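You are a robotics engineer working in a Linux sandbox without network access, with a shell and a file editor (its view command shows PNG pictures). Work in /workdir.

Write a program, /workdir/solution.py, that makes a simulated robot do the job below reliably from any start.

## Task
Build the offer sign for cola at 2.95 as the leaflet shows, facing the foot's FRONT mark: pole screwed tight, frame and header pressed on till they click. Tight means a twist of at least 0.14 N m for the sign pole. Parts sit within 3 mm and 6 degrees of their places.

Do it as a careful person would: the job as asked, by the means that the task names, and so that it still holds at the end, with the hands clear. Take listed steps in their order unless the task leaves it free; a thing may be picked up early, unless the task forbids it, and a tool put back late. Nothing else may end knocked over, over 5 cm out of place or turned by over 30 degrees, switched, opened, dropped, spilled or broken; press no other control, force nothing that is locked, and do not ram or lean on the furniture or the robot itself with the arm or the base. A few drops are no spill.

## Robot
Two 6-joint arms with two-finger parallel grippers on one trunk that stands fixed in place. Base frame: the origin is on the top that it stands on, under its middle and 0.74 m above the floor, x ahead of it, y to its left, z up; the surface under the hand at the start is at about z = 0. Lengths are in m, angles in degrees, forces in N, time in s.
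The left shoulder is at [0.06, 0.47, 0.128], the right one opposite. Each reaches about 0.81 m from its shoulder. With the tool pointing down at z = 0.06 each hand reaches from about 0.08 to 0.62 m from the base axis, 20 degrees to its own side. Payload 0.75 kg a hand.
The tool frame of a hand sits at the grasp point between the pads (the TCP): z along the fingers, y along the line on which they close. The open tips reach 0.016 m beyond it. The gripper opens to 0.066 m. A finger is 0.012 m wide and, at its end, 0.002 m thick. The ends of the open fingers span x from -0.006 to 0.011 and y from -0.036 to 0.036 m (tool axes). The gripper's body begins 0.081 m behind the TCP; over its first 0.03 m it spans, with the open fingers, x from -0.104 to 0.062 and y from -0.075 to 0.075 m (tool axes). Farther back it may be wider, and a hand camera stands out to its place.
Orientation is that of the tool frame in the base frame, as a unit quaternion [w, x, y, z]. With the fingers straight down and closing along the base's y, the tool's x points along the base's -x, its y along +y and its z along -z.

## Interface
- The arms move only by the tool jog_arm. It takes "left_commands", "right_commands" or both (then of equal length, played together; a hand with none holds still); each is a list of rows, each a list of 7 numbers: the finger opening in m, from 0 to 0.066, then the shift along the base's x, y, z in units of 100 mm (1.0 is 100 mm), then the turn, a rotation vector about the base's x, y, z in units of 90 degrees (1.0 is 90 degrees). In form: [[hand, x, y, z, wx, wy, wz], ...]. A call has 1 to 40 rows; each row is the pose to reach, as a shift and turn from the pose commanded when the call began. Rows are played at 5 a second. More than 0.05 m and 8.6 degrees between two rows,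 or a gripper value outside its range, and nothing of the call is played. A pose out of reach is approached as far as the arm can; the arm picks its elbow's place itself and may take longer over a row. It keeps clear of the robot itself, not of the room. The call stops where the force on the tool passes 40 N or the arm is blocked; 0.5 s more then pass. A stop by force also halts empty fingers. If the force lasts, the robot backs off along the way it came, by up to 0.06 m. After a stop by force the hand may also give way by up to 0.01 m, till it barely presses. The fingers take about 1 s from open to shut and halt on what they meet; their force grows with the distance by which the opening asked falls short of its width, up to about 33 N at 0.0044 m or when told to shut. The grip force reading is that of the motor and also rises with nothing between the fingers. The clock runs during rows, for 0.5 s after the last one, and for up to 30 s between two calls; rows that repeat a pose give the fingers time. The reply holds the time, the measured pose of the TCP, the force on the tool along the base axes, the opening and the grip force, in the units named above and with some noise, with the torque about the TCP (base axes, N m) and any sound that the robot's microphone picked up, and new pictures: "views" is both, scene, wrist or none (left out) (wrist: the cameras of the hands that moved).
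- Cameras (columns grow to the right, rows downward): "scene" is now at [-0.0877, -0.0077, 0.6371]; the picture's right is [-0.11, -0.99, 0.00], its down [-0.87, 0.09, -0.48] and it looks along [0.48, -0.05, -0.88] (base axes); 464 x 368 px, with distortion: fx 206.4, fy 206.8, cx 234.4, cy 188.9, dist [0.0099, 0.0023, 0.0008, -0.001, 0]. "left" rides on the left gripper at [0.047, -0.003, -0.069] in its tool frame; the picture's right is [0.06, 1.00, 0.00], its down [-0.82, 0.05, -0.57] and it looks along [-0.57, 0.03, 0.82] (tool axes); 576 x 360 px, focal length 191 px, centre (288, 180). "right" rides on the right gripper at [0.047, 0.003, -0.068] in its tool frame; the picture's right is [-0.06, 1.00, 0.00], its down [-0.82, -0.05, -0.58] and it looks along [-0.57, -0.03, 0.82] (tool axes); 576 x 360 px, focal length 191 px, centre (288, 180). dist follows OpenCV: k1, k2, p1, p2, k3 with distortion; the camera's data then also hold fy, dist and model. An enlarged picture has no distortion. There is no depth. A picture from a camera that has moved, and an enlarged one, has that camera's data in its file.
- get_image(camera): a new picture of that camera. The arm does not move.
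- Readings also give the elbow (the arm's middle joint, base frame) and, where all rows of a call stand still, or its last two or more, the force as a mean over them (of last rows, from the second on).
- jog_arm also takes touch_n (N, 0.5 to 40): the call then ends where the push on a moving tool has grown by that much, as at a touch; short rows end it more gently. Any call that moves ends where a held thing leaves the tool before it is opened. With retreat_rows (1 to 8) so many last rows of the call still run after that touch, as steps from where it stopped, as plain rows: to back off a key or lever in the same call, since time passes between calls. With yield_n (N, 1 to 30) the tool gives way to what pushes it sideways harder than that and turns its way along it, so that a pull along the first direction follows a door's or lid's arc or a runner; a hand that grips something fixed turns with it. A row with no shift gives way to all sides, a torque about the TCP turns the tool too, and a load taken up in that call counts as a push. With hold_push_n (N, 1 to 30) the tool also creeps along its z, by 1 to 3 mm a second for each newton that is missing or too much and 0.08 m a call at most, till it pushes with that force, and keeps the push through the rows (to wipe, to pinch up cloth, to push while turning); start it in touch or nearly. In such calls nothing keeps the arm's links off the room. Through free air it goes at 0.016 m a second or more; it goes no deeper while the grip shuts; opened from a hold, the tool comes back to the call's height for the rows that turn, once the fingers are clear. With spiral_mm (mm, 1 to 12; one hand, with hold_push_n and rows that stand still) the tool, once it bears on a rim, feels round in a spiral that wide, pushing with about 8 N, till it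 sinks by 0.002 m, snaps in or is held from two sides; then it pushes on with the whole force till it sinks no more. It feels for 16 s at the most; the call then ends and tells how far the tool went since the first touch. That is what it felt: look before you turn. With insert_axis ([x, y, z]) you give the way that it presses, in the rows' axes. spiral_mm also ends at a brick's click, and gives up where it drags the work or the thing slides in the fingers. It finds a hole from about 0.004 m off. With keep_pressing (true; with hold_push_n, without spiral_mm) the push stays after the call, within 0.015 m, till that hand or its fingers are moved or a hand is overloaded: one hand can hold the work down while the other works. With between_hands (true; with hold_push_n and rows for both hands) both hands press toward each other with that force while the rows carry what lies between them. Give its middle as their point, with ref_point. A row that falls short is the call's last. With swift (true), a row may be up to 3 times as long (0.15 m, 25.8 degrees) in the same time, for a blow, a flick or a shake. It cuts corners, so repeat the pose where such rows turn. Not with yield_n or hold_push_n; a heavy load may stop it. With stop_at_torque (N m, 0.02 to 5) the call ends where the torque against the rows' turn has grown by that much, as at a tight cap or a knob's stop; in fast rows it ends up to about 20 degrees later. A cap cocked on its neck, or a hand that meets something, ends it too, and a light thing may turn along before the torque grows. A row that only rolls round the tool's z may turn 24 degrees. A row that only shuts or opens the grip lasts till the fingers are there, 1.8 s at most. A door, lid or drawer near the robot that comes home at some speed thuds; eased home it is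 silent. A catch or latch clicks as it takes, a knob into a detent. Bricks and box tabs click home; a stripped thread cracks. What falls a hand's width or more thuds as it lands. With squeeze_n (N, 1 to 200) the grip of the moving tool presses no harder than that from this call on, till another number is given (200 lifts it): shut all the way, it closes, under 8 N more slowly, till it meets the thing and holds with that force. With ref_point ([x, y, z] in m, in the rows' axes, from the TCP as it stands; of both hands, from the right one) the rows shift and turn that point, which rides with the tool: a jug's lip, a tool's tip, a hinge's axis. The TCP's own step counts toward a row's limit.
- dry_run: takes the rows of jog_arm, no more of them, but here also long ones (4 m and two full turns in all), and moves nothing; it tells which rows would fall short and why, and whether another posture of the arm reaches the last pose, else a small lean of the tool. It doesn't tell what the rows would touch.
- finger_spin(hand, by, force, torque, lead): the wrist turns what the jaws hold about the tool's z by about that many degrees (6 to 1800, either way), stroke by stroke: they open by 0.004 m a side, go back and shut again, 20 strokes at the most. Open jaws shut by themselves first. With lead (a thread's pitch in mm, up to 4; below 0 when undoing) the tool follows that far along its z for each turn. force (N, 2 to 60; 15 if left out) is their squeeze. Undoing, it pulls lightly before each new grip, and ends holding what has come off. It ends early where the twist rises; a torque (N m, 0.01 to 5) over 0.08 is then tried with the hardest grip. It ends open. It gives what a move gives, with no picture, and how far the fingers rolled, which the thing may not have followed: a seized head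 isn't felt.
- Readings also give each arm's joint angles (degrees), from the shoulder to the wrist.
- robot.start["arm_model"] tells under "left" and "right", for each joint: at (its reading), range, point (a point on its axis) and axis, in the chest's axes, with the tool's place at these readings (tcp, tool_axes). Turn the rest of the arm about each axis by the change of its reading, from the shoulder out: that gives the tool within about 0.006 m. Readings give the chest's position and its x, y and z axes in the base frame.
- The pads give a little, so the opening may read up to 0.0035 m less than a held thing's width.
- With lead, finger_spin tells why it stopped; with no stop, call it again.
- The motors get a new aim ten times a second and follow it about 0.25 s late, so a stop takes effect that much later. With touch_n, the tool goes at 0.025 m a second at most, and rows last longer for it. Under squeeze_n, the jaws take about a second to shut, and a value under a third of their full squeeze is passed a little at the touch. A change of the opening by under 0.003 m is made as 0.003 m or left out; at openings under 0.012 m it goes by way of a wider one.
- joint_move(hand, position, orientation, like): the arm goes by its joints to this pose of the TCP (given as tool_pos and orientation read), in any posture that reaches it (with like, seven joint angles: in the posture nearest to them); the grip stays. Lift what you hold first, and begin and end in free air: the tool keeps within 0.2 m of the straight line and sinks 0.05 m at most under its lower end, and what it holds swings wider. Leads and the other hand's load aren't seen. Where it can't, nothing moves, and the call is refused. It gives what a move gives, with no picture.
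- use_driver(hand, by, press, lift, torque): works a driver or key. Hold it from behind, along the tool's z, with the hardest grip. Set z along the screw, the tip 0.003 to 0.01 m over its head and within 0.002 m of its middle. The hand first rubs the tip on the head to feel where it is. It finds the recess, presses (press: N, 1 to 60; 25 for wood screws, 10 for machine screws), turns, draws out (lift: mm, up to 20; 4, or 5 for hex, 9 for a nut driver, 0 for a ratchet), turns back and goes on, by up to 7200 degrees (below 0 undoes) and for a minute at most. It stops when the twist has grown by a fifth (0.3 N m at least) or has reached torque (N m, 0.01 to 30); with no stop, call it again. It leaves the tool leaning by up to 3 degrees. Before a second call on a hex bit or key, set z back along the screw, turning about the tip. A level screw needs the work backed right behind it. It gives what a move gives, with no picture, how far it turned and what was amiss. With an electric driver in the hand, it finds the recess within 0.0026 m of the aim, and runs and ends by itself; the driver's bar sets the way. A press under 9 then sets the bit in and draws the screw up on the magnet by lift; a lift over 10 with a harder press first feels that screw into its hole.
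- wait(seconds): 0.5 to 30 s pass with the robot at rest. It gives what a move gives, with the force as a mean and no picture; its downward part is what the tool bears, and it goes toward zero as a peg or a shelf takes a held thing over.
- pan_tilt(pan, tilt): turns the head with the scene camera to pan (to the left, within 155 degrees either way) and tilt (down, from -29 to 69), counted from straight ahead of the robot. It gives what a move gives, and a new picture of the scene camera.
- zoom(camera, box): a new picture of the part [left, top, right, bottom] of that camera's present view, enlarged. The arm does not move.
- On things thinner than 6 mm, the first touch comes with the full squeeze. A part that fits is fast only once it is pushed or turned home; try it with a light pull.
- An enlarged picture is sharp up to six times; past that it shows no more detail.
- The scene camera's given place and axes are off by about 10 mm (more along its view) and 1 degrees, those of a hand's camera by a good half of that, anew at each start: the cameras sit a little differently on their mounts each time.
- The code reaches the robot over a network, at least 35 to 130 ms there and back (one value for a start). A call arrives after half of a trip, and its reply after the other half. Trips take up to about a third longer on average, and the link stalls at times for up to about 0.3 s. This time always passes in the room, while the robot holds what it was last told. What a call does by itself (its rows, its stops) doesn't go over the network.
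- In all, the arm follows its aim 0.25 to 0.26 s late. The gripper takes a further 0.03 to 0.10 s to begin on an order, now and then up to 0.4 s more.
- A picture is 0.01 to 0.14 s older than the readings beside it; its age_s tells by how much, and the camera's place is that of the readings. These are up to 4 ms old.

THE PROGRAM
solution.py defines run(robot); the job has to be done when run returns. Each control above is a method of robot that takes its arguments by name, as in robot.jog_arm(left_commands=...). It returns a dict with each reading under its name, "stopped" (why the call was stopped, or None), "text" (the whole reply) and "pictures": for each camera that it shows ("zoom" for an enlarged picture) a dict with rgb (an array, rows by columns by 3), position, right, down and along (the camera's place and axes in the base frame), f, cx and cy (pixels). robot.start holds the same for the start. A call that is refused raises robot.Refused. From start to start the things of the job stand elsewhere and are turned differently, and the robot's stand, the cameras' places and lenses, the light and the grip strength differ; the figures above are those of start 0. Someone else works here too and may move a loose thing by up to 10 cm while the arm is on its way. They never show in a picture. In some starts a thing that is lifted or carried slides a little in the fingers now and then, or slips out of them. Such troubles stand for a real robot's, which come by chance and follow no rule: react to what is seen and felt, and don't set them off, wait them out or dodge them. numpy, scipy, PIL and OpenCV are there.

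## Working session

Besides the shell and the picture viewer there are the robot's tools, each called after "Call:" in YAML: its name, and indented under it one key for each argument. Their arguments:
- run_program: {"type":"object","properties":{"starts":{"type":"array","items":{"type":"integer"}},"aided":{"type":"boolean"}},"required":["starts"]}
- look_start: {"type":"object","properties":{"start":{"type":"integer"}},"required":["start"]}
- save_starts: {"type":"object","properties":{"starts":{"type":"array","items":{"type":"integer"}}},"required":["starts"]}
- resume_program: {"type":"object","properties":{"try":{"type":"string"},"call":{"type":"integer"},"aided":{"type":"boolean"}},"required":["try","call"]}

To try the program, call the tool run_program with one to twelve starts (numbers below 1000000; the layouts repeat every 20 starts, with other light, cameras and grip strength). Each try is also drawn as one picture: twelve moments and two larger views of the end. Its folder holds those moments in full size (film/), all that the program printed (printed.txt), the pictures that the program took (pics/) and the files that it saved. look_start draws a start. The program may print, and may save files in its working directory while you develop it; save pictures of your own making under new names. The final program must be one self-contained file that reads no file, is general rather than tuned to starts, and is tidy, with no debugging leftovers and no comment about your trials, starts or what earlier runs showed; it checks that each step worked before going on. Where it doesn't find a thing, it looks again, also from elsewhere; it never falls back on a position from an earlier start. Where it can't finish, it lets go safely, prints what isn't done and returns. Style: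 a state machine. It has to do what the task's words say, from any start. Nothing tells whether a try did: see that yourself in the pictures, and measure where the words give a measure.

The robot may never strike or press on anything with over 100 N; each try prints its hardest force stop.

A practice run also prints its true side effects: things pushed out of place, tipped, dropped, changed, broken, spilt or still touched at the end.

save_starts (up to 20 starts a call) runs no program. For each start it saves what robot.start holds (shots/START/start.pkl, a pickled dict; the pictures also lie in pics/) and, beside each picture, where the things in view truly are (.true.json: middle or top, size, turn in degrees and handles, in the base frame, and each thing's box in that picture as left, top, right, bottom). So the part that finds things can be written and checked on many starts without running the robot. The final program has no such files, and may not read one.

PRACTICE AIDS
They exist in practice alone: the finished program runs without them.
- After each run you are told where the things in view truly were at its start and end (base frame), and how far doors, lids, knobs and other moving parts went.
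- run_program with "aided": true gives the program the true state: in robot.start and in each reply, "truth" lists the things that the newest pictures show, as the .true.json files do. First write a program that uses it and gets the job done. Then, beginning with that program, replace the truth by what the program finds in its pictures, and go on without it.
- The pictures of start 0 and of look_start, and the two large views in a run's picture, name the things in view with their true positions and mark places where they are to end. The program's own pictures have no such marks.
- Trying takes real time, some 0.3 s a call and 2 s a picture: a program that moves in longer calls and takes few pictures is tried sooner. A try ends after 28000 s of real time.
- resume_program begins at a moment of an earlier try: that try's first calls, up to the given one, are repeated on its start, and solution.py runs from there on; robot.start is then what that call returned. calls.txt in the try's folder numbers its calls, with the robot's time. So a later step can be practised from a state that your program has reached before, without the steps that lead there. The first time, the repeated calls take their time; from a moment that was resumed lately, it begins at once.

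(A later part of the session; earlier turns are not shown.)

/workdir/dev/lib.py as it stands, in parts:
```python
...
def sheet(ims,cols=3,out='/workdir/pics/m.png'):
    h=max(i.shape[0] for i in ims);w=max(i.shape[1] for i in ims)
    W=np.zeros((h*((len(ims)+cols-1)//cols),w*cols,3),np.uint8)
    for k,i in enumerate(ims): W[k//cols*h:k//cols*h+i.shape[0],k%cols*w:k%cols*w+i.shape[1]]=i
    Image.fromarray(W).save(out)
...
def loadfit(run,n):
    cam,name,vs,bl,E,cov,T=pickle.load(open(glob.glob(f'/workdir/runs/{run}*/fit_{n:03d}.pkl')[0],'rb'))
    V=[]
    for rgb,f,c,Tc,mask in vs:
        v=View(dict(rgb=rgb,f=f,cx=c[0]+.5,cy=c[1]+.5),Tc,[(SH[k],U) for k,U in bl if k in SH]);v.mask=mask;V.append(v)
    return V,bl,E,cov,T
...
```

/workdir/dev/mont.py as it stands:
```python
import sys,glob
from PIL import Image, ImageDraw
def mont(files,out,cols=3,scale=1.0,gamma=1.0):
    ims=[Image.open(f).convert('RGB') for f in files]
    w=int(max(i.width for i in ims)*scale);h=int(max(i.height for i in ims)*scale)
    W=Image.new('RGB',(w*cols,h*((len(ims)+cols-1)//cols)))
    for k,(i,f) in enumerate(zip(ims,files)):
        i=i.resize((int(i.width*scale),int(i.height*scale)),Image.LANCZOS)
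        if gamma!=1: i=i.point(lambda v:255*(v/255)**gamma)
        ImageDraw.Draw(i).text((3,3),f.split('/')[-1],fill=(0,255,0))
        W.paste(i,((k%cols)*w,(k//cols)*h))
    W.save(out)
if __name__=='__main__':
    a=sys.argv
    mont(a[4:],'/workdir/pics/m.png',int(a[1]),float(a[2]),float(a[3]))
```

```bash
cd /workdir; sed 's/stops so far.*//' runs/021_start13/printed.txt | grep -v 'stopped=None | $' | cut -c1-170 | head -230
```

```text
    #1 left sees left fingers: q 0.88 off [ 2.2 -0.3 -4.4 -0.1 -0.1 -0.5] chi 2 sd [0.1 0.1 0.2 0.3 0.4 0.2] 
    #2 right sees right fingers: q 0.87 off [ 0.8 -7.6 -3.1  0.3  0.4 -0.1] chi 3 sd [0.1 0.1 0.2 0.3 0.4 0.2] 
== survey pole #2 t=0.0 cpu=1 
    #7 scene sees foot: q 0.92 off [-0.   0.  -5.3 -0.4  0.4  0. ] chi 0 sd [0.4 0.1 0.7 0.2 0.2 0.1] 
    examined foot by scene: best 1.10 next 0.63 at [250.3  -4.7  -5.4] z [0. 0. 1.]
    #11 scene sees holder: q 0.59 off [ 0.  -0.   3.4  0.2  1.  -0. ] chi 6 sd [0.3 0.2 0.5 0.2 0.2 0.1] 
    examined holder by scene: best 0.99 next 0.59 at [ 272.6 -249.1    3.4] z [ 0. -0.  1.]
    #13 scene sees frame: q 0.79 off [-0.  -0.   0.   0.5 -0.4 -0. ] chi 1 sd [0.3 0.3 0.6 0.2 0.1 0.1] 
    examined frame by scene: best 0.95 next 0.53 at [201.5 281.8  -0. ] z [-0. -0.  1.]
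    #15 scene sees header: q 0.82 off [-0.  -0.  -1.6 -0.9 -1.4  0. ] chi 11 sd [0.8 0.5 1.2 0.3 0.2 0.1] 
    examined header by scene: best 0.97 next 0.82 at [334.6 224.6  -1.6] z [-0.  0.  1.]
    #19 scene sees pole: q 0.39 off [-0.  -0.  -0.  -0.   0.2 -0. ] chi 0 sd [ 0.4  0.2  1.2  0.2  0.2 12. ] 
    examined pole by scene: best 0.40 next 0.22 at [129.6  90.   -0. ] z [0. 0. 1.]
== pick pole #19 t=6.1 cpu=15 left pad [ 0.  0. 44.] z [ 0.  0. -1.] x [0.9 0.5 0. ] open 42
    examined pole by left: best 0.23 next 0.12 at [136.4  90.6  -2.6] z [-0. -0.  1.]
Setback in pick: the pole is not where it was.
== recover pole #22 t=26.5 cpu=17 
== survey pole #24 t=34.2 cpu=17 
    #27 scene sees pole: q 0.40 off [-0.  -0.  -0.1  0.   0.1 -0. ] chi 0 sd [ 0.4  0.2  1.2  0.2  0.2 12. ] 
    examined pole by scene: best 0.40 next 0.22 at [129.9  90.   -0.1] z [ 0. -0.  1.]
== pick pole #27 t=34.2 cpu=23 left pad [ 0.  0. 44.] z [ 0.  0. -1.] x [-0.9 -0.5  0. ] open 42
    #30 left sees pole: q 0.37 off [  0.    0.  -10.1   0.3   0.9   1.3] chi 2 sd [ 0.2  0.2  1.   0.3  0.2 12.2] 
    examined pole by left: best 0.37 next 0.17 at [131.7  84.7  -9.9] z [ 0. -0.  1.]
    #31 left sees pole: q 0.32 off [-0.6  1.5 -0.   0.2  0.1  1. ] chi 1 sd [ 0.1  0.2  0.6  0.2  0.1 12. ] 
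    #33 left sees pole: q 0.25 off [ 0.2  0.8  3.7  0.1 -0.1  1.6] chi 8 sd [ 0.1  0.1  0.5  0.2  0.1 11.3] 
      there? False [  2.   -4.7 -30.2   1.7  -1.7   1.2]
    #35 arrive left in 2: [ 0.8  0.1 -0.6 -0.2 -0.1  0.4]
    #36 left sees pole: q 0.25 off [ 1.   0.8  5.2 -0.4 -0.3  0.4] chi 19 sd [ 0.1  0.1  0.3  0.2  0.2 10.7] 
      there? False [ 1.1 -0.3  3.6  0.5  0.2  0.8]
    #37 arrive left in 1: [-0.2 -0.4  0.1  0.1 -0.2  0.2]
    #38 left sees pole: q 0.27 off [ 0.7  0.2  3.9 -0.4 -0.3  0.2] chi 12 sd [ 0.1  0.1  0.3  0.2  0.2 10.4] 
      there? True [ 1.3 -0.5  0.9  0.3 -0.2  0.4]
    #40 left shut on 20.8 force 30.0
    #42 left sees pole: q 0.39 off [ 0.3 -0.7  3.2 -0.5 -0.4  0. ] chi 2 sd [0.1 0.1 0.4 0.3 0.2 1.2] 
== mount pole #42 t=64.0 cpu=28 left pad [-0.2 -0.1 40.8] z [ 0. -0. -1.] x [-0.9 -0.5  0. ] open 42
    #44 left sees pole: q 0.53 off [-0.2  0.1  0.6 -0.4 -0.7  0. ] chi 0 sd [0.1 0.1 0.4 0.2 0.3 1.3] 
    #45 left sees foot: q 0.94 off [ 8.6 -4.2  6.6 -1.6  0.8  4. ] chi 13 sd [0.1 0.1 0.3 0.3 0.4 0.1] 
      there? False [-8.5 -8.7 19.9  1.9  0.2 -3.9]
    #47 arrive left in 2: [-0.1 -0.3  0.4 -0.2 -0.1  0.2]
    #48 left sees pole: q 0.25 off [ 4.5 -3.  -1.  -1.9 -3.   0.1] chi 9 sd [0.2 0.2 0.5 0.2 0.3 1.3] 
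    #49 left sees foot: q 0.92 off [-0.1 -1.3  1.1 -0.1  0.3  0. ] chi 2 sd [0.1 0.1 0.2 0.2 0.3 0.1] 
      there? False [ 3.7  2.4 -0.9  1.9 -3.2  0.3]
    #51 arrive left in 2: [-0.6  0.  -1.3 -0.  -0.1 -0.1]
    #52 left sees pole: q 0.28 off [ 0.4 -0.3 -1.9  0.1  0.9  0.1] chi 2 sd [0.2 0.2 0.4 0.2 0.2 1.4] 
    #53 left sees foot: q 0.93 off [-0.3  0.   0.5 -0.1  0.1 -0. ] chi 0 sd [0.1 0.1 0.2 0.2 0.2 0.1] 
      there? False [-0.2  0.1 -3.2 -0.7  0.4 -0. ]
    #56 arrive left in 3: [ 0.4 -0.2  1.1 -0.1 -0.1 -0.1]
    #57 left sees pole: q 0.50 off [-4.7  3.2  2.6  2.1  2.6 -0.1] chi 11 sd [0.1 0.1 0.3 0.2 0.2 1.5] 
    #58 left sees foot: q 0.93 off [ 0.  -0.2  0.2 -0.1  0.   0. ] chi 0 sd [0.1 0.1 0.2 0.2 0.2 0.1] 
      there? False [-5.6 -3.3  3.4 -1.5  3.  -0.2]
    #61 arrive left in 3: [-0.   0.   0.8 -0.3  0.2  0. ]
    #62 push -8: off [ 0.   1.3  7.5 -0.5  0.   0.3] F [-0.5, 3.5, 20.7]
    #64 left sees pole: q 0.26 off [ 4.4 -2.8 -1.7 -1.8 -2.2 -0.2] chi 9 sd [0.2 0.2 0.5 0.2 0.3 1.5] 
    #65 left sees foot: q 0.92 off [ 0.3 -0.4  0.2 -0.1  0.   0. ] chi 0 sd [0.1 0.1 0.2 0.2 0.2 0.1] 
      there? False [-0.9  2.6 -1.7  0.9 -1.4  0.1]
    #66 arrive left in 1: [-0.5 -0.1  0.5 -0.1 -0.3 -0. ]
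    #67 left sees pole: q 0.45 off [-4.7  3.   2.1  1.6  2.6 -0. ] chi 10 sd [0.1 0.1 0.4 0.2 0.3 1.6] 
    #68 left sees foot: q 0.93 off [-0.  -0.1  0.4 -0.1  0.  -0. ] chi 0 sd [0.1 0.1 0.2 0.2 0.2 0.1] 
      there? False [-5.7 -2.7  2.4 -1.6  2.3  0. ]
    #69 arrive left in 1: [ 0.1 -0.2 -0.9  0.1  0.2 -0. ]
    #70 left sees pole: q 0.25 off [ 4.5 -3.1 -0.8 -1.9 -3.1  0.1] chi 9 sd [0.2 0.2 0.7 0.3 0.4 1.6] 
    #71 left sees foot: q 0.92 off [-0.1 -0.3  0.3 -0.   0.1  0.1] chi 0 sd [0.1 0.1 0.2 0.2 0.3 0.1] 
      there? False [ 4.1  2.7 -1.8  2.1 -3.   0. ]
    #73 arrive left in 2: [-0.2  0.2 -0.1 -0.2 -0.   0.1]
    #74 left sees pole: q 0.42 off [-4.5  3.1  1.2  2.4  3.4 -0.1] chi 10 sd [0.1 0.1 0.4 0.3 0.3 1.6] 
    #75 left sees foot: q 0.93 off [-0.2 -0.1  0.2 -0.   0.  -0. ] chi 0 sd [0.1 0.1 0.2 0.2 0.2 0.1] 
      there? False [-5.6 -2.5  0.8 -2.1  3.8  0. ]
    #78 arrive left in 3: [ 0.4  0.3  1.4 -0.4 -0.1 -0. ]
    #79 push -8: off [-0.3  0.2  7.2 -0.6  0.2  0.4] F [-0.5, 0.9, 21.1]
    #81 left sees pole: q 0.27 off [ 4.9 -3.3 -0.3 -2.8 -4.4  0. ] chi 12 sd [0.2 0.2 0.6 0.3 0.4 1.6] 
    #82 left sees foot: q 0.92 off [ 0.1 -0.3  0.2 -0.1  0.   0. ] chi 0 sd [0.1 0.1 0.2 0.2 0.2 0.1] 
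      there? False [ 0.9  1.2  1.6  2.4 -3.4  0.3]
    #84 arrive left in 2: [-0.4 -0.1  0.6 -0.1  0.2  0. ]
    #85 left sees pole: q 0.26 off [ 0.2 -0.2 -1.6  0.1  0.8  0.1] chi 1 sd [0.1 0.2 0.5 0.2 0.2 1.7] 
    #86 left sees foot: q 0.93 off [-0.1  0.1  0.   0.   0.  -0. ] chi 0 sd [0.1 0.1 0.2 0.2 0.2 0.1] 
      there? True [-0.2 -0.  -0.6 -0.8  0.4  0.2]
    #87 push -8: off [-0.2  1.   5.2 -0.4  0.4  0.3] F [-0.3, 0.9, 20.5]
    #89 left sees pole: q 0.29 off [ 0.6 -0.5 -0.4 -0.8 -1.1 -0. ] chi 1 sd [0.2 0.2 0.5 0.2 0.2 1.8] 
    #90 left sees foot: q 0.93 off [ 0.1  0.2 -0.   0.   0.  -0. ] chi 0 sd [0.1 0.1 0.2 0.2 0.2 0.1] 
      there? False [-4.5  1.5  1.   0.5  0.1  0.3]
    #91 arrive left in 1: [-0.4 -0.3  0.3 -0.1 -0.   0. ]
    #92 left sees pole: q 0.28 off [-0.  -0.1 -0.1 -0.1  0.  -0. ] chi 0 sd [0.1 0.2 0.5 0.2 0.2 1.8] 
    #93 left sees foot: q 0.92 off [-0.1  0.2 -0.1  0.   0.  -0. ] chi 0 sd [0.1 0.1 0.2 0.2 0.2 0.1] 
      there? True [-0.7 -0.2  0.2 -0.  -0.   0. ]
    #94 push -8: off [-1.6  1.2  3.9 -0.1  0.1  0.1] F [-3.6, 7.0, 17.5]
    #96 push -4: off [-1.6  1.3  3.8  0.   0.2  0.1] F [-2.4, 4.3, 13.4]
== screw pole #99 t=146.6 cpu=32 
    #102 left sees foot: q 0.94 off [0.5 2.5 0.2 0.6 0.2 0.1] chi 1 sd [0.  0.1 0.2 0.2 0.2 0.1] 
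    #106 arrive left in 4: [ 0.8  2.   1.3  0.1 -0.2 -0.1]
    #107 left sees foot: q 0.92 off [-0.  -1.3 -0.1  0.1  0.1 -0.2] chi 1 sd [0.1 0.1 0.1 0.2 0.2 0.1] 
    #109 arrive left in 2: [0.1 0.6 0.1 0.  0.1 0.1]
    #110 left shut on 7.4 force 21.4
Setback in screw: the pole is not where it was.
== recover pole #110 t=170.5 cpu=32 
== survey pole #113 t=180.7 cpu=33 
    #116 scene sees pole: q 0.46 off [-0.  -0.  -0.6 -0.  -0.1 -0. ] chi 0 sd [0.6 0.3 1.  0.5 0.4 0.2] 
    examined pole by scene: best 0.46 next 0.25 at [255.1 154.7  15.2] z [-1.  -0.2 -0.1]
== pick pole #116 t=180.7 cpu=40 left pad [ 0.  0. 44.] z [ 0.9  0.  -0.5] x [-0.5  0.  -0.9] open 42
    examined pole by left: best 0.28 next 0.19 at [257.5 151.   14.4] z [-1.  -0.2 -0.1]
Setback in pick: the pole is not where it was.
== recover pole #119 t=195.0 cpu=42 
== survey pole #121 t=204.7 cpu=43 
    #124 scene sees pole: q 0.47 off [-0.  -0.  -0.4  0.  -0.1 -0. ] chi 0 sd [0.6 0.3 1.  0.5 0.4 0.2] 
    examined pole by scene: best 0.47 next 0.30 at [255.  154.8  15.4] z [-1.  -0.2 -0.1]
== pick pole #124 t=204.7 cpu=48 left pad [ 0.  0. 44.] z [ 0.9  0.  -0.5] x [-0.5  0.  -0.9] open 42
    examined pole by left: best 0.29 next 0.21 at [257.2 151.   14.3] z [-1.  -0.2 -0.1]
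Setback in pick: the pole is not where it was.
== recover pole #127 t=217.6 cpu=51 
== survey pole #129 t=227.2 cpu=51 
    #132 scene sees pole: q 0.45 off [-0.1 -0.  -0.6  0.  -0.1  0. ] chi 0 sd [0.6 0.3 1.  0.5 0.5 0.2] 
    examined pole by scene: best 0.45 next 0.28 at [255.3 154.8  15.2] z [-1.  -0.2 -0.1]
== pick pole #132 t=227.2 cpu=56 left pad [ 0.  0. 44.] z [ 0.9  0.  -0.5] x [-0.5  0.  -0.9] open 42
    examined pole by left: best 0.28 next 0.22 at [257.2 151.   14. ] z [-1.  -0.2 -0.1]
Setback in pick: the pole is not where it was.
== recover pole #135 t=239.8 cpu=58 
== survey pole #137 t=249.5 cpu=58 
    #140 scene sees pole: q 0.45 off [-0.  -0.  -0.6  0.  -0.1 -0. ] chi 0 sd [0.6 0.3 1.  0.5 0.4 0.2] 
    examined pole by scene: best 0.45 next 0.30 at [255.2 154.9  15.3] z [-1.  -0.2 -0.1]
== pick pole #140 t=249.5 cpu=64 left pad [ 0.  0. 44.] z [ 0.9  0.  -0.5] x [-0.5  0.  -0.9] open 42
    #143 left sees pole: q 0.30 off [-0.1 -0.  -1.9  0.4 -0.3  0. ] chi 0 sd [0.3 0.2 0.6 1.3 0.7 0.2] 
    examined pole by left: best 0.30 next 0.23 at [257.1 151.3  14. ] z [-1.  -0.2 -0.1]
    #144 left sees pole: q 0.27 off [ 0.  -0.2  0.4  0.2 -0.3 -0. ] chi 0 sd [0.2 0.1 0.5 1.2 0.6 0.2] 
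    #146 left sees pole: q 0.27 off [-0.2 -0.8  1.4  0.3 -0.   0. ] chi 1 sd [0.1 0.1 0.4 1.1 0.5 0.2] 
      there? False [ -2.5  -6.  -29.3   1.6  -2.8   0.7]
    #148 arrive left in 2: [-0.5 -0.3  0.   0.1 -0.1  0.1]
    #149 left sees pole: q 0.24 off [-0.1 -0.3  0.8  0.2 -0.1  0. ] chi 0 sd [0.1 0.1 0.3 1.  0.4 0.2] 
      there? False [ 0.4 -1.5  0.7 -0.  -0.4  0.1]
    #150 arrive left in 1: [-1.4 -0.3  0.3 -0.1 -0.3  0.3]
    #151 left sees pole: q 0.26 off [-0.  -0.1  0.9  0.1 -0.1 -0. ] chi 1 sd [0.1 0.1 0.3 1.  0.4 0.2] 
      there? False [-0.3 -1.4  1.2 -0.1 -0.4  0.2]
    #152 arrive left in 1: [-0.5 -0.2 -0.5 -0.1 -0.1  0.3]
    #153 left sees pole: q 0.24 off [-0.2  0.   0.8  0.1 -0.1  0. ] chi 1 sd [0.1 0.1 0.3 1.  0.4 0.2] 
      there? True [ 0.7 -1.3  0.2 -0.  -0.2  0.4]
    #155 left shut on 20.8 force 29.7
    #157 left sees pole: q 0.53 off [-0.1  0.3  0.6  0.1 -0.9  0.4] chi 1 sd [0.1 0.1 0.3 1.1 0.5 0.2] 
== mount pole #157 t=282.4 cpu=68 left pad [-0.1 -0.1 44. ] z [ 0.9  0.  -0.5] x [-0.5  0.  -0.9] open 42
    #159 left sees pole: q 0.57 off [ 0.1 -0.1  0.  -0.3 -0.4  0. ] chi 0 sd [0.2 0.2 0.1 0.3 0.4 1.2] 
    #160 left sees foot: q 0.90 off [ -0.3 -11.4   6.3  -2.2   0.3  -0.1] chi 10 sd [0.6 0.5 0.4 0.2 0.3 0.3] 
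      there? False [-11.2   1.3  21.3   1.2   1.2  -2.4]
    #164 arrive left in 4: [ 0.5 -0.5 -0.6 -0.3 -0.3 -0. ]
    #165 left sees pole: q 0.48 off [ 3.6 -2.7  0.3 -2.9 -4.1 -0.1] chi 9 sd [0.2 0.2 0.1 0.4 0.5 1.3] 
    #166 left sees foot: q 0.83 off [-0.1 -0.4  0.3 -0.2 -0.  -0. ] chi 0 sd [0.4 0.4 0.2 0.1 0.2 0.2] 
      there? False [ 4.8 -0.7 -1.4 -0.4 -5.3 -0.2]
    #167 arrive left in 1: [ 0.  -0.2 -0.5  0.  -0.2 -0. ]
    #168 left sees pole: q 0.50 off [ 1.  -0.8  0.2 -1.9 -2.5 -0. ] chi 2 sd [0.2 0.1 0.1 0.4 0.5 1.4] 
    #169 left sees foot: q 0.84 off [-0.3 -0.3 -0.3 -0.   0.  -0. ] chi 0 sd [0.3 0.3 0.2 0.1 0.2 0.2] 
      there? False [ 1.  -0.1 -1.  -0.2 -3.4 -0.1]
    #170 arrive left in 1: [ 0.2  0.5 -0.9  0.2  0.   0.1]
    #171 left sees pole: q 0.54 off [-0.2 -0.   0.4 -0.7 -0.5  0. ] chi 1 sd [0.2 0.1 0.1 0.3 0.5 1.5] 
    #172 left sees foot: q 0.83 off [-0.2  0.1 -0.2 -0.   0.1 -0.1] chi 0 sd [0.3 0.3 0.2 0.1 0.2 0.2] 
      there? False [-0.1  0.1 -1.3 -0.1 -0.8  0. ]
    #175 arrive left in 3: [-0.6 -0.1 -1.4  0.2  0.2 -0.3]
    #176 push -8: off [-1.   0.7  0.3 -0.3  0.1 -0.4] F [-2.5, 2.2, 14.1]
    #178 push -4: off [-1.   0.7  0.3 -0.3  0.1 -0.2] F [0.3, 2.2, 8.6]
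== screw pole #181 t=325.9 cpu=69 
    #184 left sees foot: q 0.94 off [-2.5  2.8 -1.1  0.1  0.6 -0.5] chi 2 sd [0.1 0.1 0.2 0.2 0.3 0.1] 
    #186 arrive left in 2: [-0.   0.6  0.6 -0.2 -0.6  0.1]
    #187 left sees foot: q 0.91 off [ 0.3  0.2 -0.1 -0.3  0.1 -0.2] chi 1 sd [0.1 0.1 0.1 0.2 0.2 0.1] 
    #188 arrive left in 1: [-0.2  1.   0.5  0.1 -0.6  0.2]
    #189 left shut on 27.7 force 17.4
    #191 rolled 300 torque [0.1, -0.05, 0.03] width 0.0277
    #195 left sees foot: q 0.90 off [-0.6  1.3 -0.1 -0.2  0.  -0.4] chi 1 sd [0.1 0.1 0.1 0.2 0.2 0.1] 
    #196 arrive left in 1: [-0.   0.7  0.4  0.2 -0.3  0. ]
    #197 left sees foot: q 0.91 off [-0.2  0.4  0.3 -0.2  0.  -0.1] chi 0 sd [0.1 0.1 0.1 0.2 0.2 0.1] 
    #198 arrive left in 1: [ 0.1  0.5  0.9  0.1 -0.3  0. ]
    #199 left shut on 27.5 force 17.5
    #201 rolled 300 torque [0.03, -0.14, 0.05] width 0.0275
    #205 left sees foot: q 0.90 off [-1.   1.8  0.1 -0.2  0.  -0.5] chi 2 sd [0.1 0.1 0.1 0.2 0.2 0.1] 
    #206 arrive left in 1: [-0.6  0.6  0.3  0.3 -0.4  0.2]
    #207 left sees foot: q 0.91 off [-0.3  0.6 -0.3 -0.1  0.1 -0.2] chi 1 sd [0.1 0.1 0.1 0.2 0.2 0.1] 
    #208 arrive left in 1: [-0.2  0.   0.   0.  -0.2  0. ]
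    #209 left shut on 27.5 force 17.8
    #211 rolled 300 torque [0.01, -0.08, 0.07] width 0.0277
    #215 left sees foot: q 0.90 off [-1.   2.1 -0.1 -0.1  0.  -0.5] chi 3 sd [0.1 0.1 0.1 0.2 0.2 0.1] 
    #217 arrive left in 2: [-0.2 -0.7 -0.3  0.1 -0.2  0. ]
    #218 left sees foot: q 0.90 off [-0.6  1.1 -0.4 -0.1  0.  -0.3] chi 1 sd [0.1 0.1 0.1 0.2 0.2 0.1] 
    #219 arrive left in 1: [-0.7 -0.6 -0.4  0.1 -0.2  0.2]
    #220 left shut on 27.5 force 17.8
    #222 jog_arm t=408.6 stopped=stopped in row 4 (left hand): the torque grew by the amount asked; the commanded pose is now the measured one | 
    #222 rolled 177 torque [-0.14, -0.11, -0.14] width 0.0277
    #226 left sees foot: q 0.91 off [-1.5  3.   0.  -0.1  0.1 -1.1] chi 6 sd [0.1 0.1 0.1 0.2 0.2 0.1] 
    #228 arrive left in 2: [ 0.3 -0.   0.1 -0.3 -0.5 -0.3]
    #229 left sees foot: q 0.91 off [-0.5  1.5 -0.7 -0.1  0.1 -0.3] chi 2 sd [0.1 0.1 0.1 0.2 0.2 0.1] 
    #230 arrive left in 1: [ 1.4 -0.2 -1.3 -0.5 -0.3 -0.3]
    #231 left shut on 27.7 force 30.2
    #232 jog_arm t=423.7 stopped=stopped in row 4 (left hand): the torque grew by the amount asked; the commanded pose is now the measured one | 
    #232 rolled 2 torque [-0.13, 0.0, -0.15] width 0.0277
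== check pole #234 t=427.1 cpu=71 
    #235 left sees foot: q 0.93 off [ 0.1  0.8  0.2 -0.   0.1 -0. ] chi 0 sd [0.  0.1 0.1 0.2 0.2 0.1] 
    #236 left sees pole: q 0.43 off [-0.2  0.6  0.2  0.5 -0.2 -0. ] chi 2 sd [0.1 0.1 0.3 0.2 0.1 1.1] 
== pick frame #236 t=427.1 cpu=72 left pad [ 0.  0. 14.] z [ 0.  0. -1.] x [-1.  0.  0.] open 44
    #239 left sees frame: q 0.74 off [ 0.2 -0.6 -6.3  0.3  1.   0. ] chi 11 sd [0.4 0.9 0.8 0.4 0.2 0.1] 
    examined frame by left: best 0.74 next 0.69 at [208.6 271.6  -6.1] z [ 0. -0.  1.]
    #240 left sees frame: q 0.72 off [-0.2 -1.  -1.6 -0.1  0.4  0. ] chi 2 sd [0.3 0.8 0.7 0.4 0.2 0.1] 
    #242 left sees frame: q 0.69 off [-0.5  0.3  1.8 -0.   0.2 -0.1] chi 3 sd [0.3 0.7 0.5 0.3 0.2 0.1] 
      there? False [  3.3  -2.2 -27.7   0.6  -0.4  -0.5]
    #244 arrive left in 2: [ 1.2 -0.5 -0.9  0.5 -0.1 -0.1]
    #245 left sees frame: q 0.66 off [-0.6  0.4  2.3 -0.1 -0.5 -0.1] chi 5 sd [0.3 0.8 0.4 0.3 0.1 0.1] 
      there? True [ 1.6  0.3  0.6  1.1  0.2 -0.1]
    #247 left shut on 23.7 force 30.3
    #249 left sees frame: q 0.50 off [-0.3  1.4 -0.3 -0.9 -1.1 -0.1] chi 1 sd [0.4 1.  0.4 0.4 0.2 0.1] 
== mount frame #249 t=449.1 cpu=75 left pad [ 1.7 -0.  14.3] z [-0. -0. -1.] x [-1. -0.  0.] open 44
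    #251 left sees frame: q 0.46 off [-0.5  0.9  0.2 -0.1  0.  -0.1] chi 0 sd [0.3 0.9 0.5 0.3 0.2 0.1] 
    #252 left sees foot: q 0.82 off [ 1.9 -2.2  2.4 -0.7 -0.4  0. ] chi 2 sd [0.1 0.1 0.3 0.3 0.5 0.1] 
      there? False [ 1.1 -1.2 22.7 -0.8  1.8 -0.2]
    #256 arrive left in 4: [0.3 1.4 0.4 0.1 0.  0.1]
    #257 left sees frame: q 0.46 off [-0.5  1.   0.6  0.3  0.   0.1] chi 0 sd [0.3 0.7 0.4 0.3 0.2 0.1] 
    #258 left sees foot: q 0.85 off [ 0.2 -0.6  0.3 -0.3 -0.  -0. ] chi 1 sd [0.1 0.1 0.2 0.3 0.4 0.1] 
      there? False [-2.2  1.8  0.9  0.2  0.3  0.2]
    #261 arrive left in 3: [ 0.3  0.2  1.4 -0.1 -0.2  0.1]
    #262 left sees frame: q 0.45 off [-0.3  0.7  0.2 -0.  -0.   0. ] chi 0 sd [0.2 0.5 0.4 0.3 0.2 0.1] 
    #263 left sees foot: q 0.84 off [ 0.1 -0.1  0.3 -0.2 -0.  -0. ] chi 0 sd [0.1 0.1 0.2 0.3 0.4 0.1] 
      there? False [-1.4  0.9  1.4 -0.1 -0.1  0.2]
    #265 arrive left in 2: [-0.3 -0.2  0.7  0.1 -0.2  0.1]
    #266 left sees frame: q 0.45 off [-0.   0.1  0.1 -0.  -0.1 -0. ] chi 0 sd [0.2 0.5 0.4 0.3 0.2 0.1] 
    #267 left sees foot: q 0.85 off [ 0.1 -0.3  0.2 -0.2 -0.  -0. ] chi 0 sd [0.1 0.1 0.2 0.3 0.3 0.1] 
      there? False [-1.3  0.4  0.7  0.1 -0.2  0.2]
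    #270 arrive left in 3: [ 0.6  0.3  1.1  0.1 -0.2 -0.1]
    #271 jog_arm t=487.1 stopped=None | heard: snap
    #271 push -8: off [-0.9 -1.   0.7 -0.2 -0.3  0. ] F [2.4, -6.8, 14.9]
== check frame #275 t=492.6 cpu=77 
    #276 left sees foot: q 0.90 off [ 0.1  0.3 -0.1 -0.2 -0.1 -0. ] chi 0 sd [0.1 0.1 0.2 0.2 0.3 0.1] 
    #277 left sees frame: q 0.58 off [-0.2 -1.3 -0.5  0.5  0.2 -0.1] chi 2 sd [0.3 0.7 0.6 0.4 0.2 0.1] 
Setback in choose: the left arm has no free way.
== recover cola #277 t=492.6 cpu=83 
== survey cola #279 t=503.8 cpu=83 
== pick cola #279 t=503.8 cpu=83 right pad [ 0.  0. 60.] z [-0.5  0.  -0.9] x [ 0.9  0.  -0.5] open 24
    #282 right sees holder: q 0.63 off [ 7.8 10.5 -1.   1.8  0.9 -3.5] chi 3 sd [0.6 0.8 0.8 0.6 0.5 0.3] 
    #283 right sees cola: q 0.35 off [ 0.4 -0.2  0.  -0.5 -0.3 -1. ] chi 2 sd [0.9 1.2 1.1 0.7 0.4 0.1] 
    #285 right sees cola: q 0.29 off [ 1.1  1.   1.2 -0.4  0.  -0.9] chi 6 sd [0.8 1.1 0.8 0.5 0.3 0.2] 
```

View /workdir/runs/021_start13/film.png

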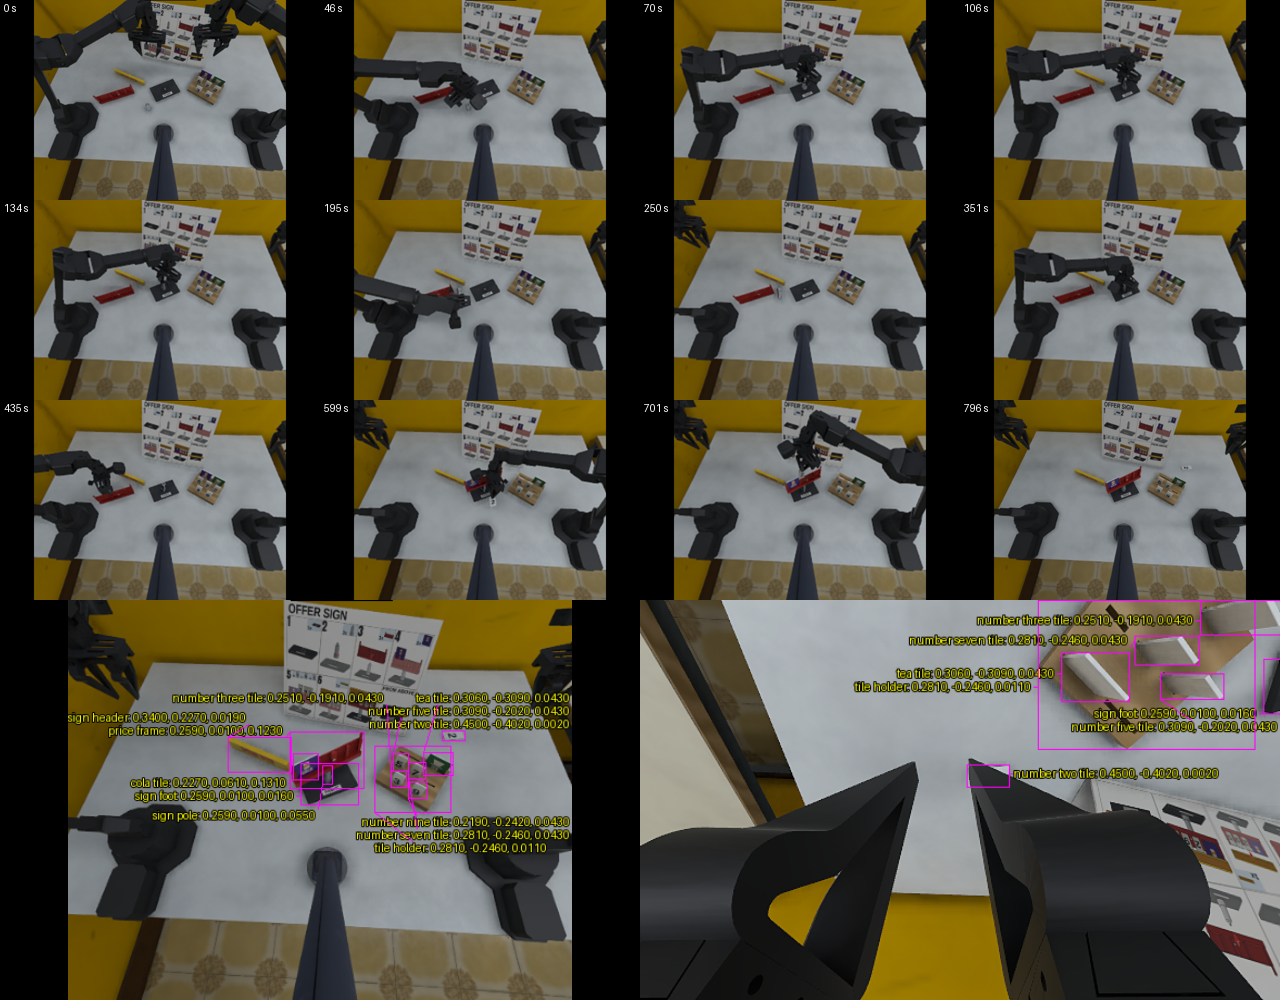

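```bash
cd /workdir/runs/021_start13; python3 ../../dev/mont.py 3 1 1 fit_030_*.jpg fit_033_*.jpg fit_038_*.jpg fit_044_*.jpg fit_048_*.jpg fit_057_*.jpg fit_149_*.jpg fit_159_*.jpg fit_165_*.jpg
```

```text
(no output)
```

View /workdir/pics/m.png

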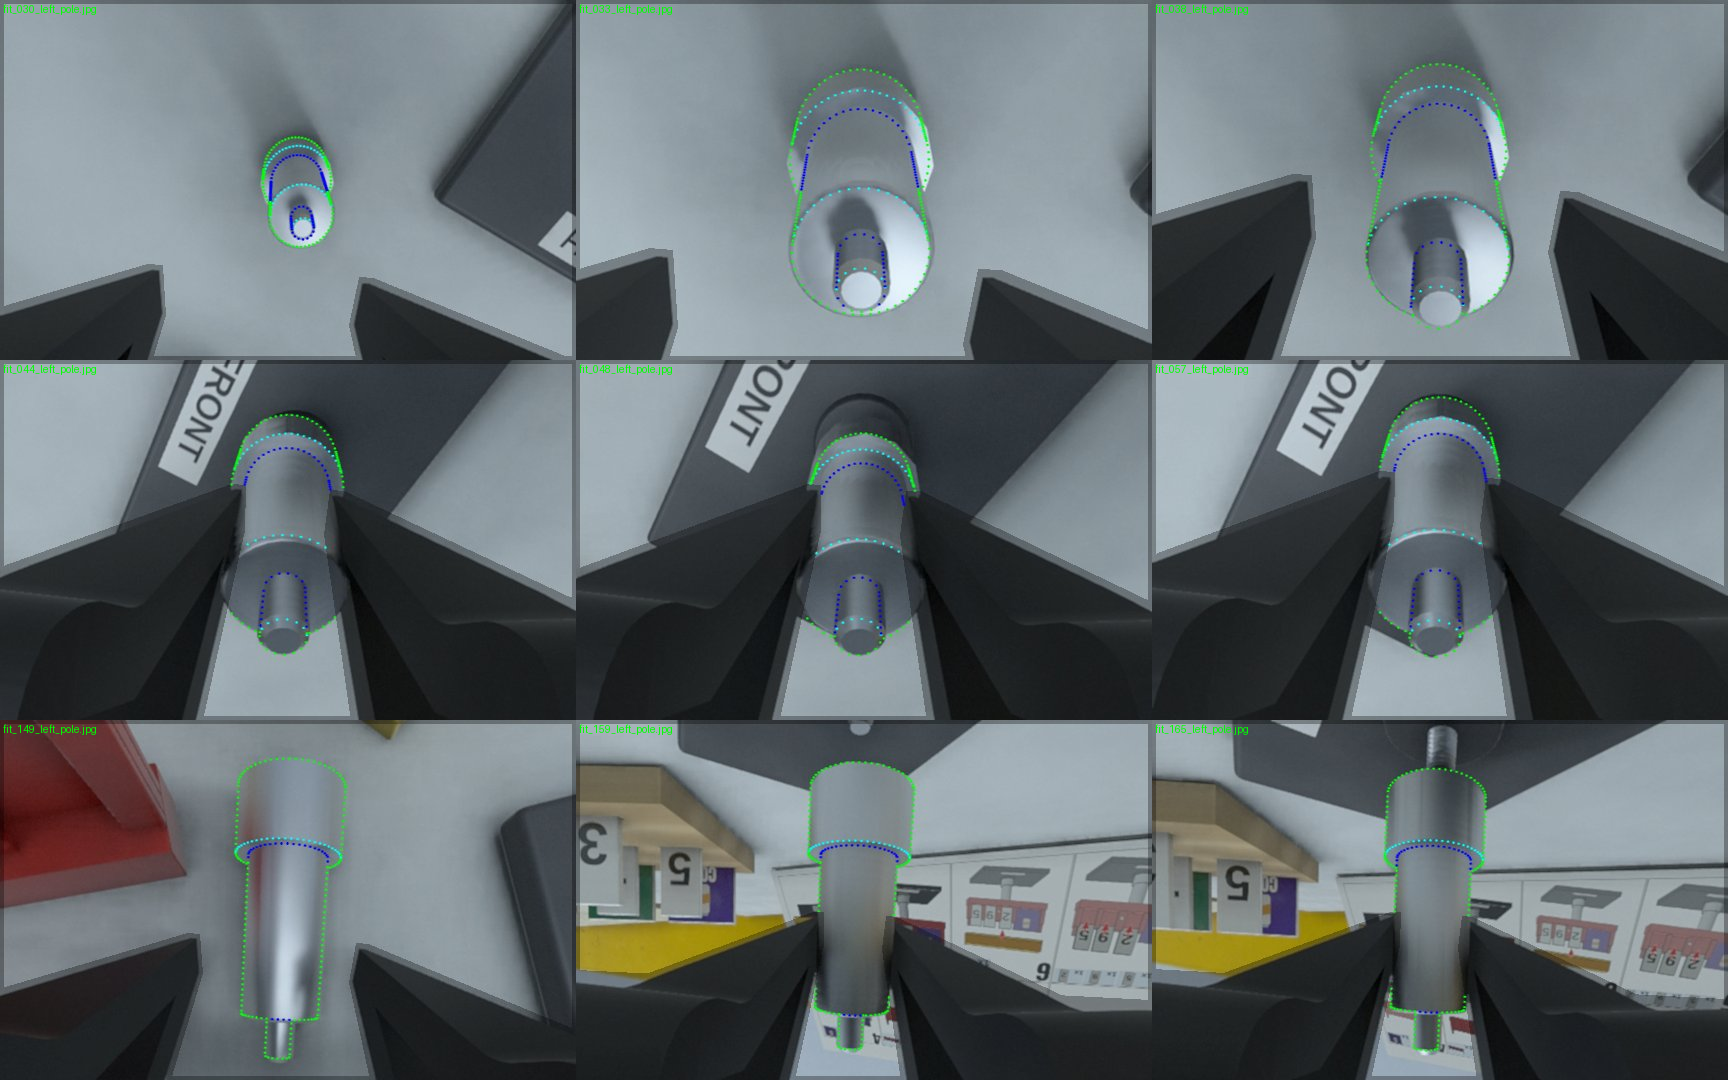

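```bash
cd /workdir; cat > /tmp/t.py <<'E'
exec(open('/workdir/dev/lib.py').read())
ims=[]
for n,box in ((149,(200,20,390,355)),(159,(195,0,385,335)),(33,(190,20,380,355)),(44,(195,0,385,335))):
    V,bl,E,cov,T=loadfit('021',n); v=V[0]
    im=v.rgb[box[1]:box[3],box[0]:box[2]].astype(float); lo,hi=np.percentile(im,[2,99]); im=np.clip((im-lo)/(hi-lo),0,1)*255
    ims.append(cv2.resize(im.astype(np.uint8),None,fx=2.6,fy=2.6,interpolation=cv2.INTER_CUBIC)); print(v.f, v.rgb[30:60,100:130].std((0,1)),v.rgb[30:60,100:130].mean((0,1)))
sheet(ims,4)
E
python3 /tmp/t.py
```

```text
370.7 [4.963 5.786 5.933] [64.631 26.578 26.773]
311.2 [28.617 31.51  32.415] [102.289 114.936 121.704]
725.0 [1.882 2.136 2.098] [108.774 124.429 132.554]
425.1 [1.538 1.702 1.671] [133.907 149.676 158.63 ]
```

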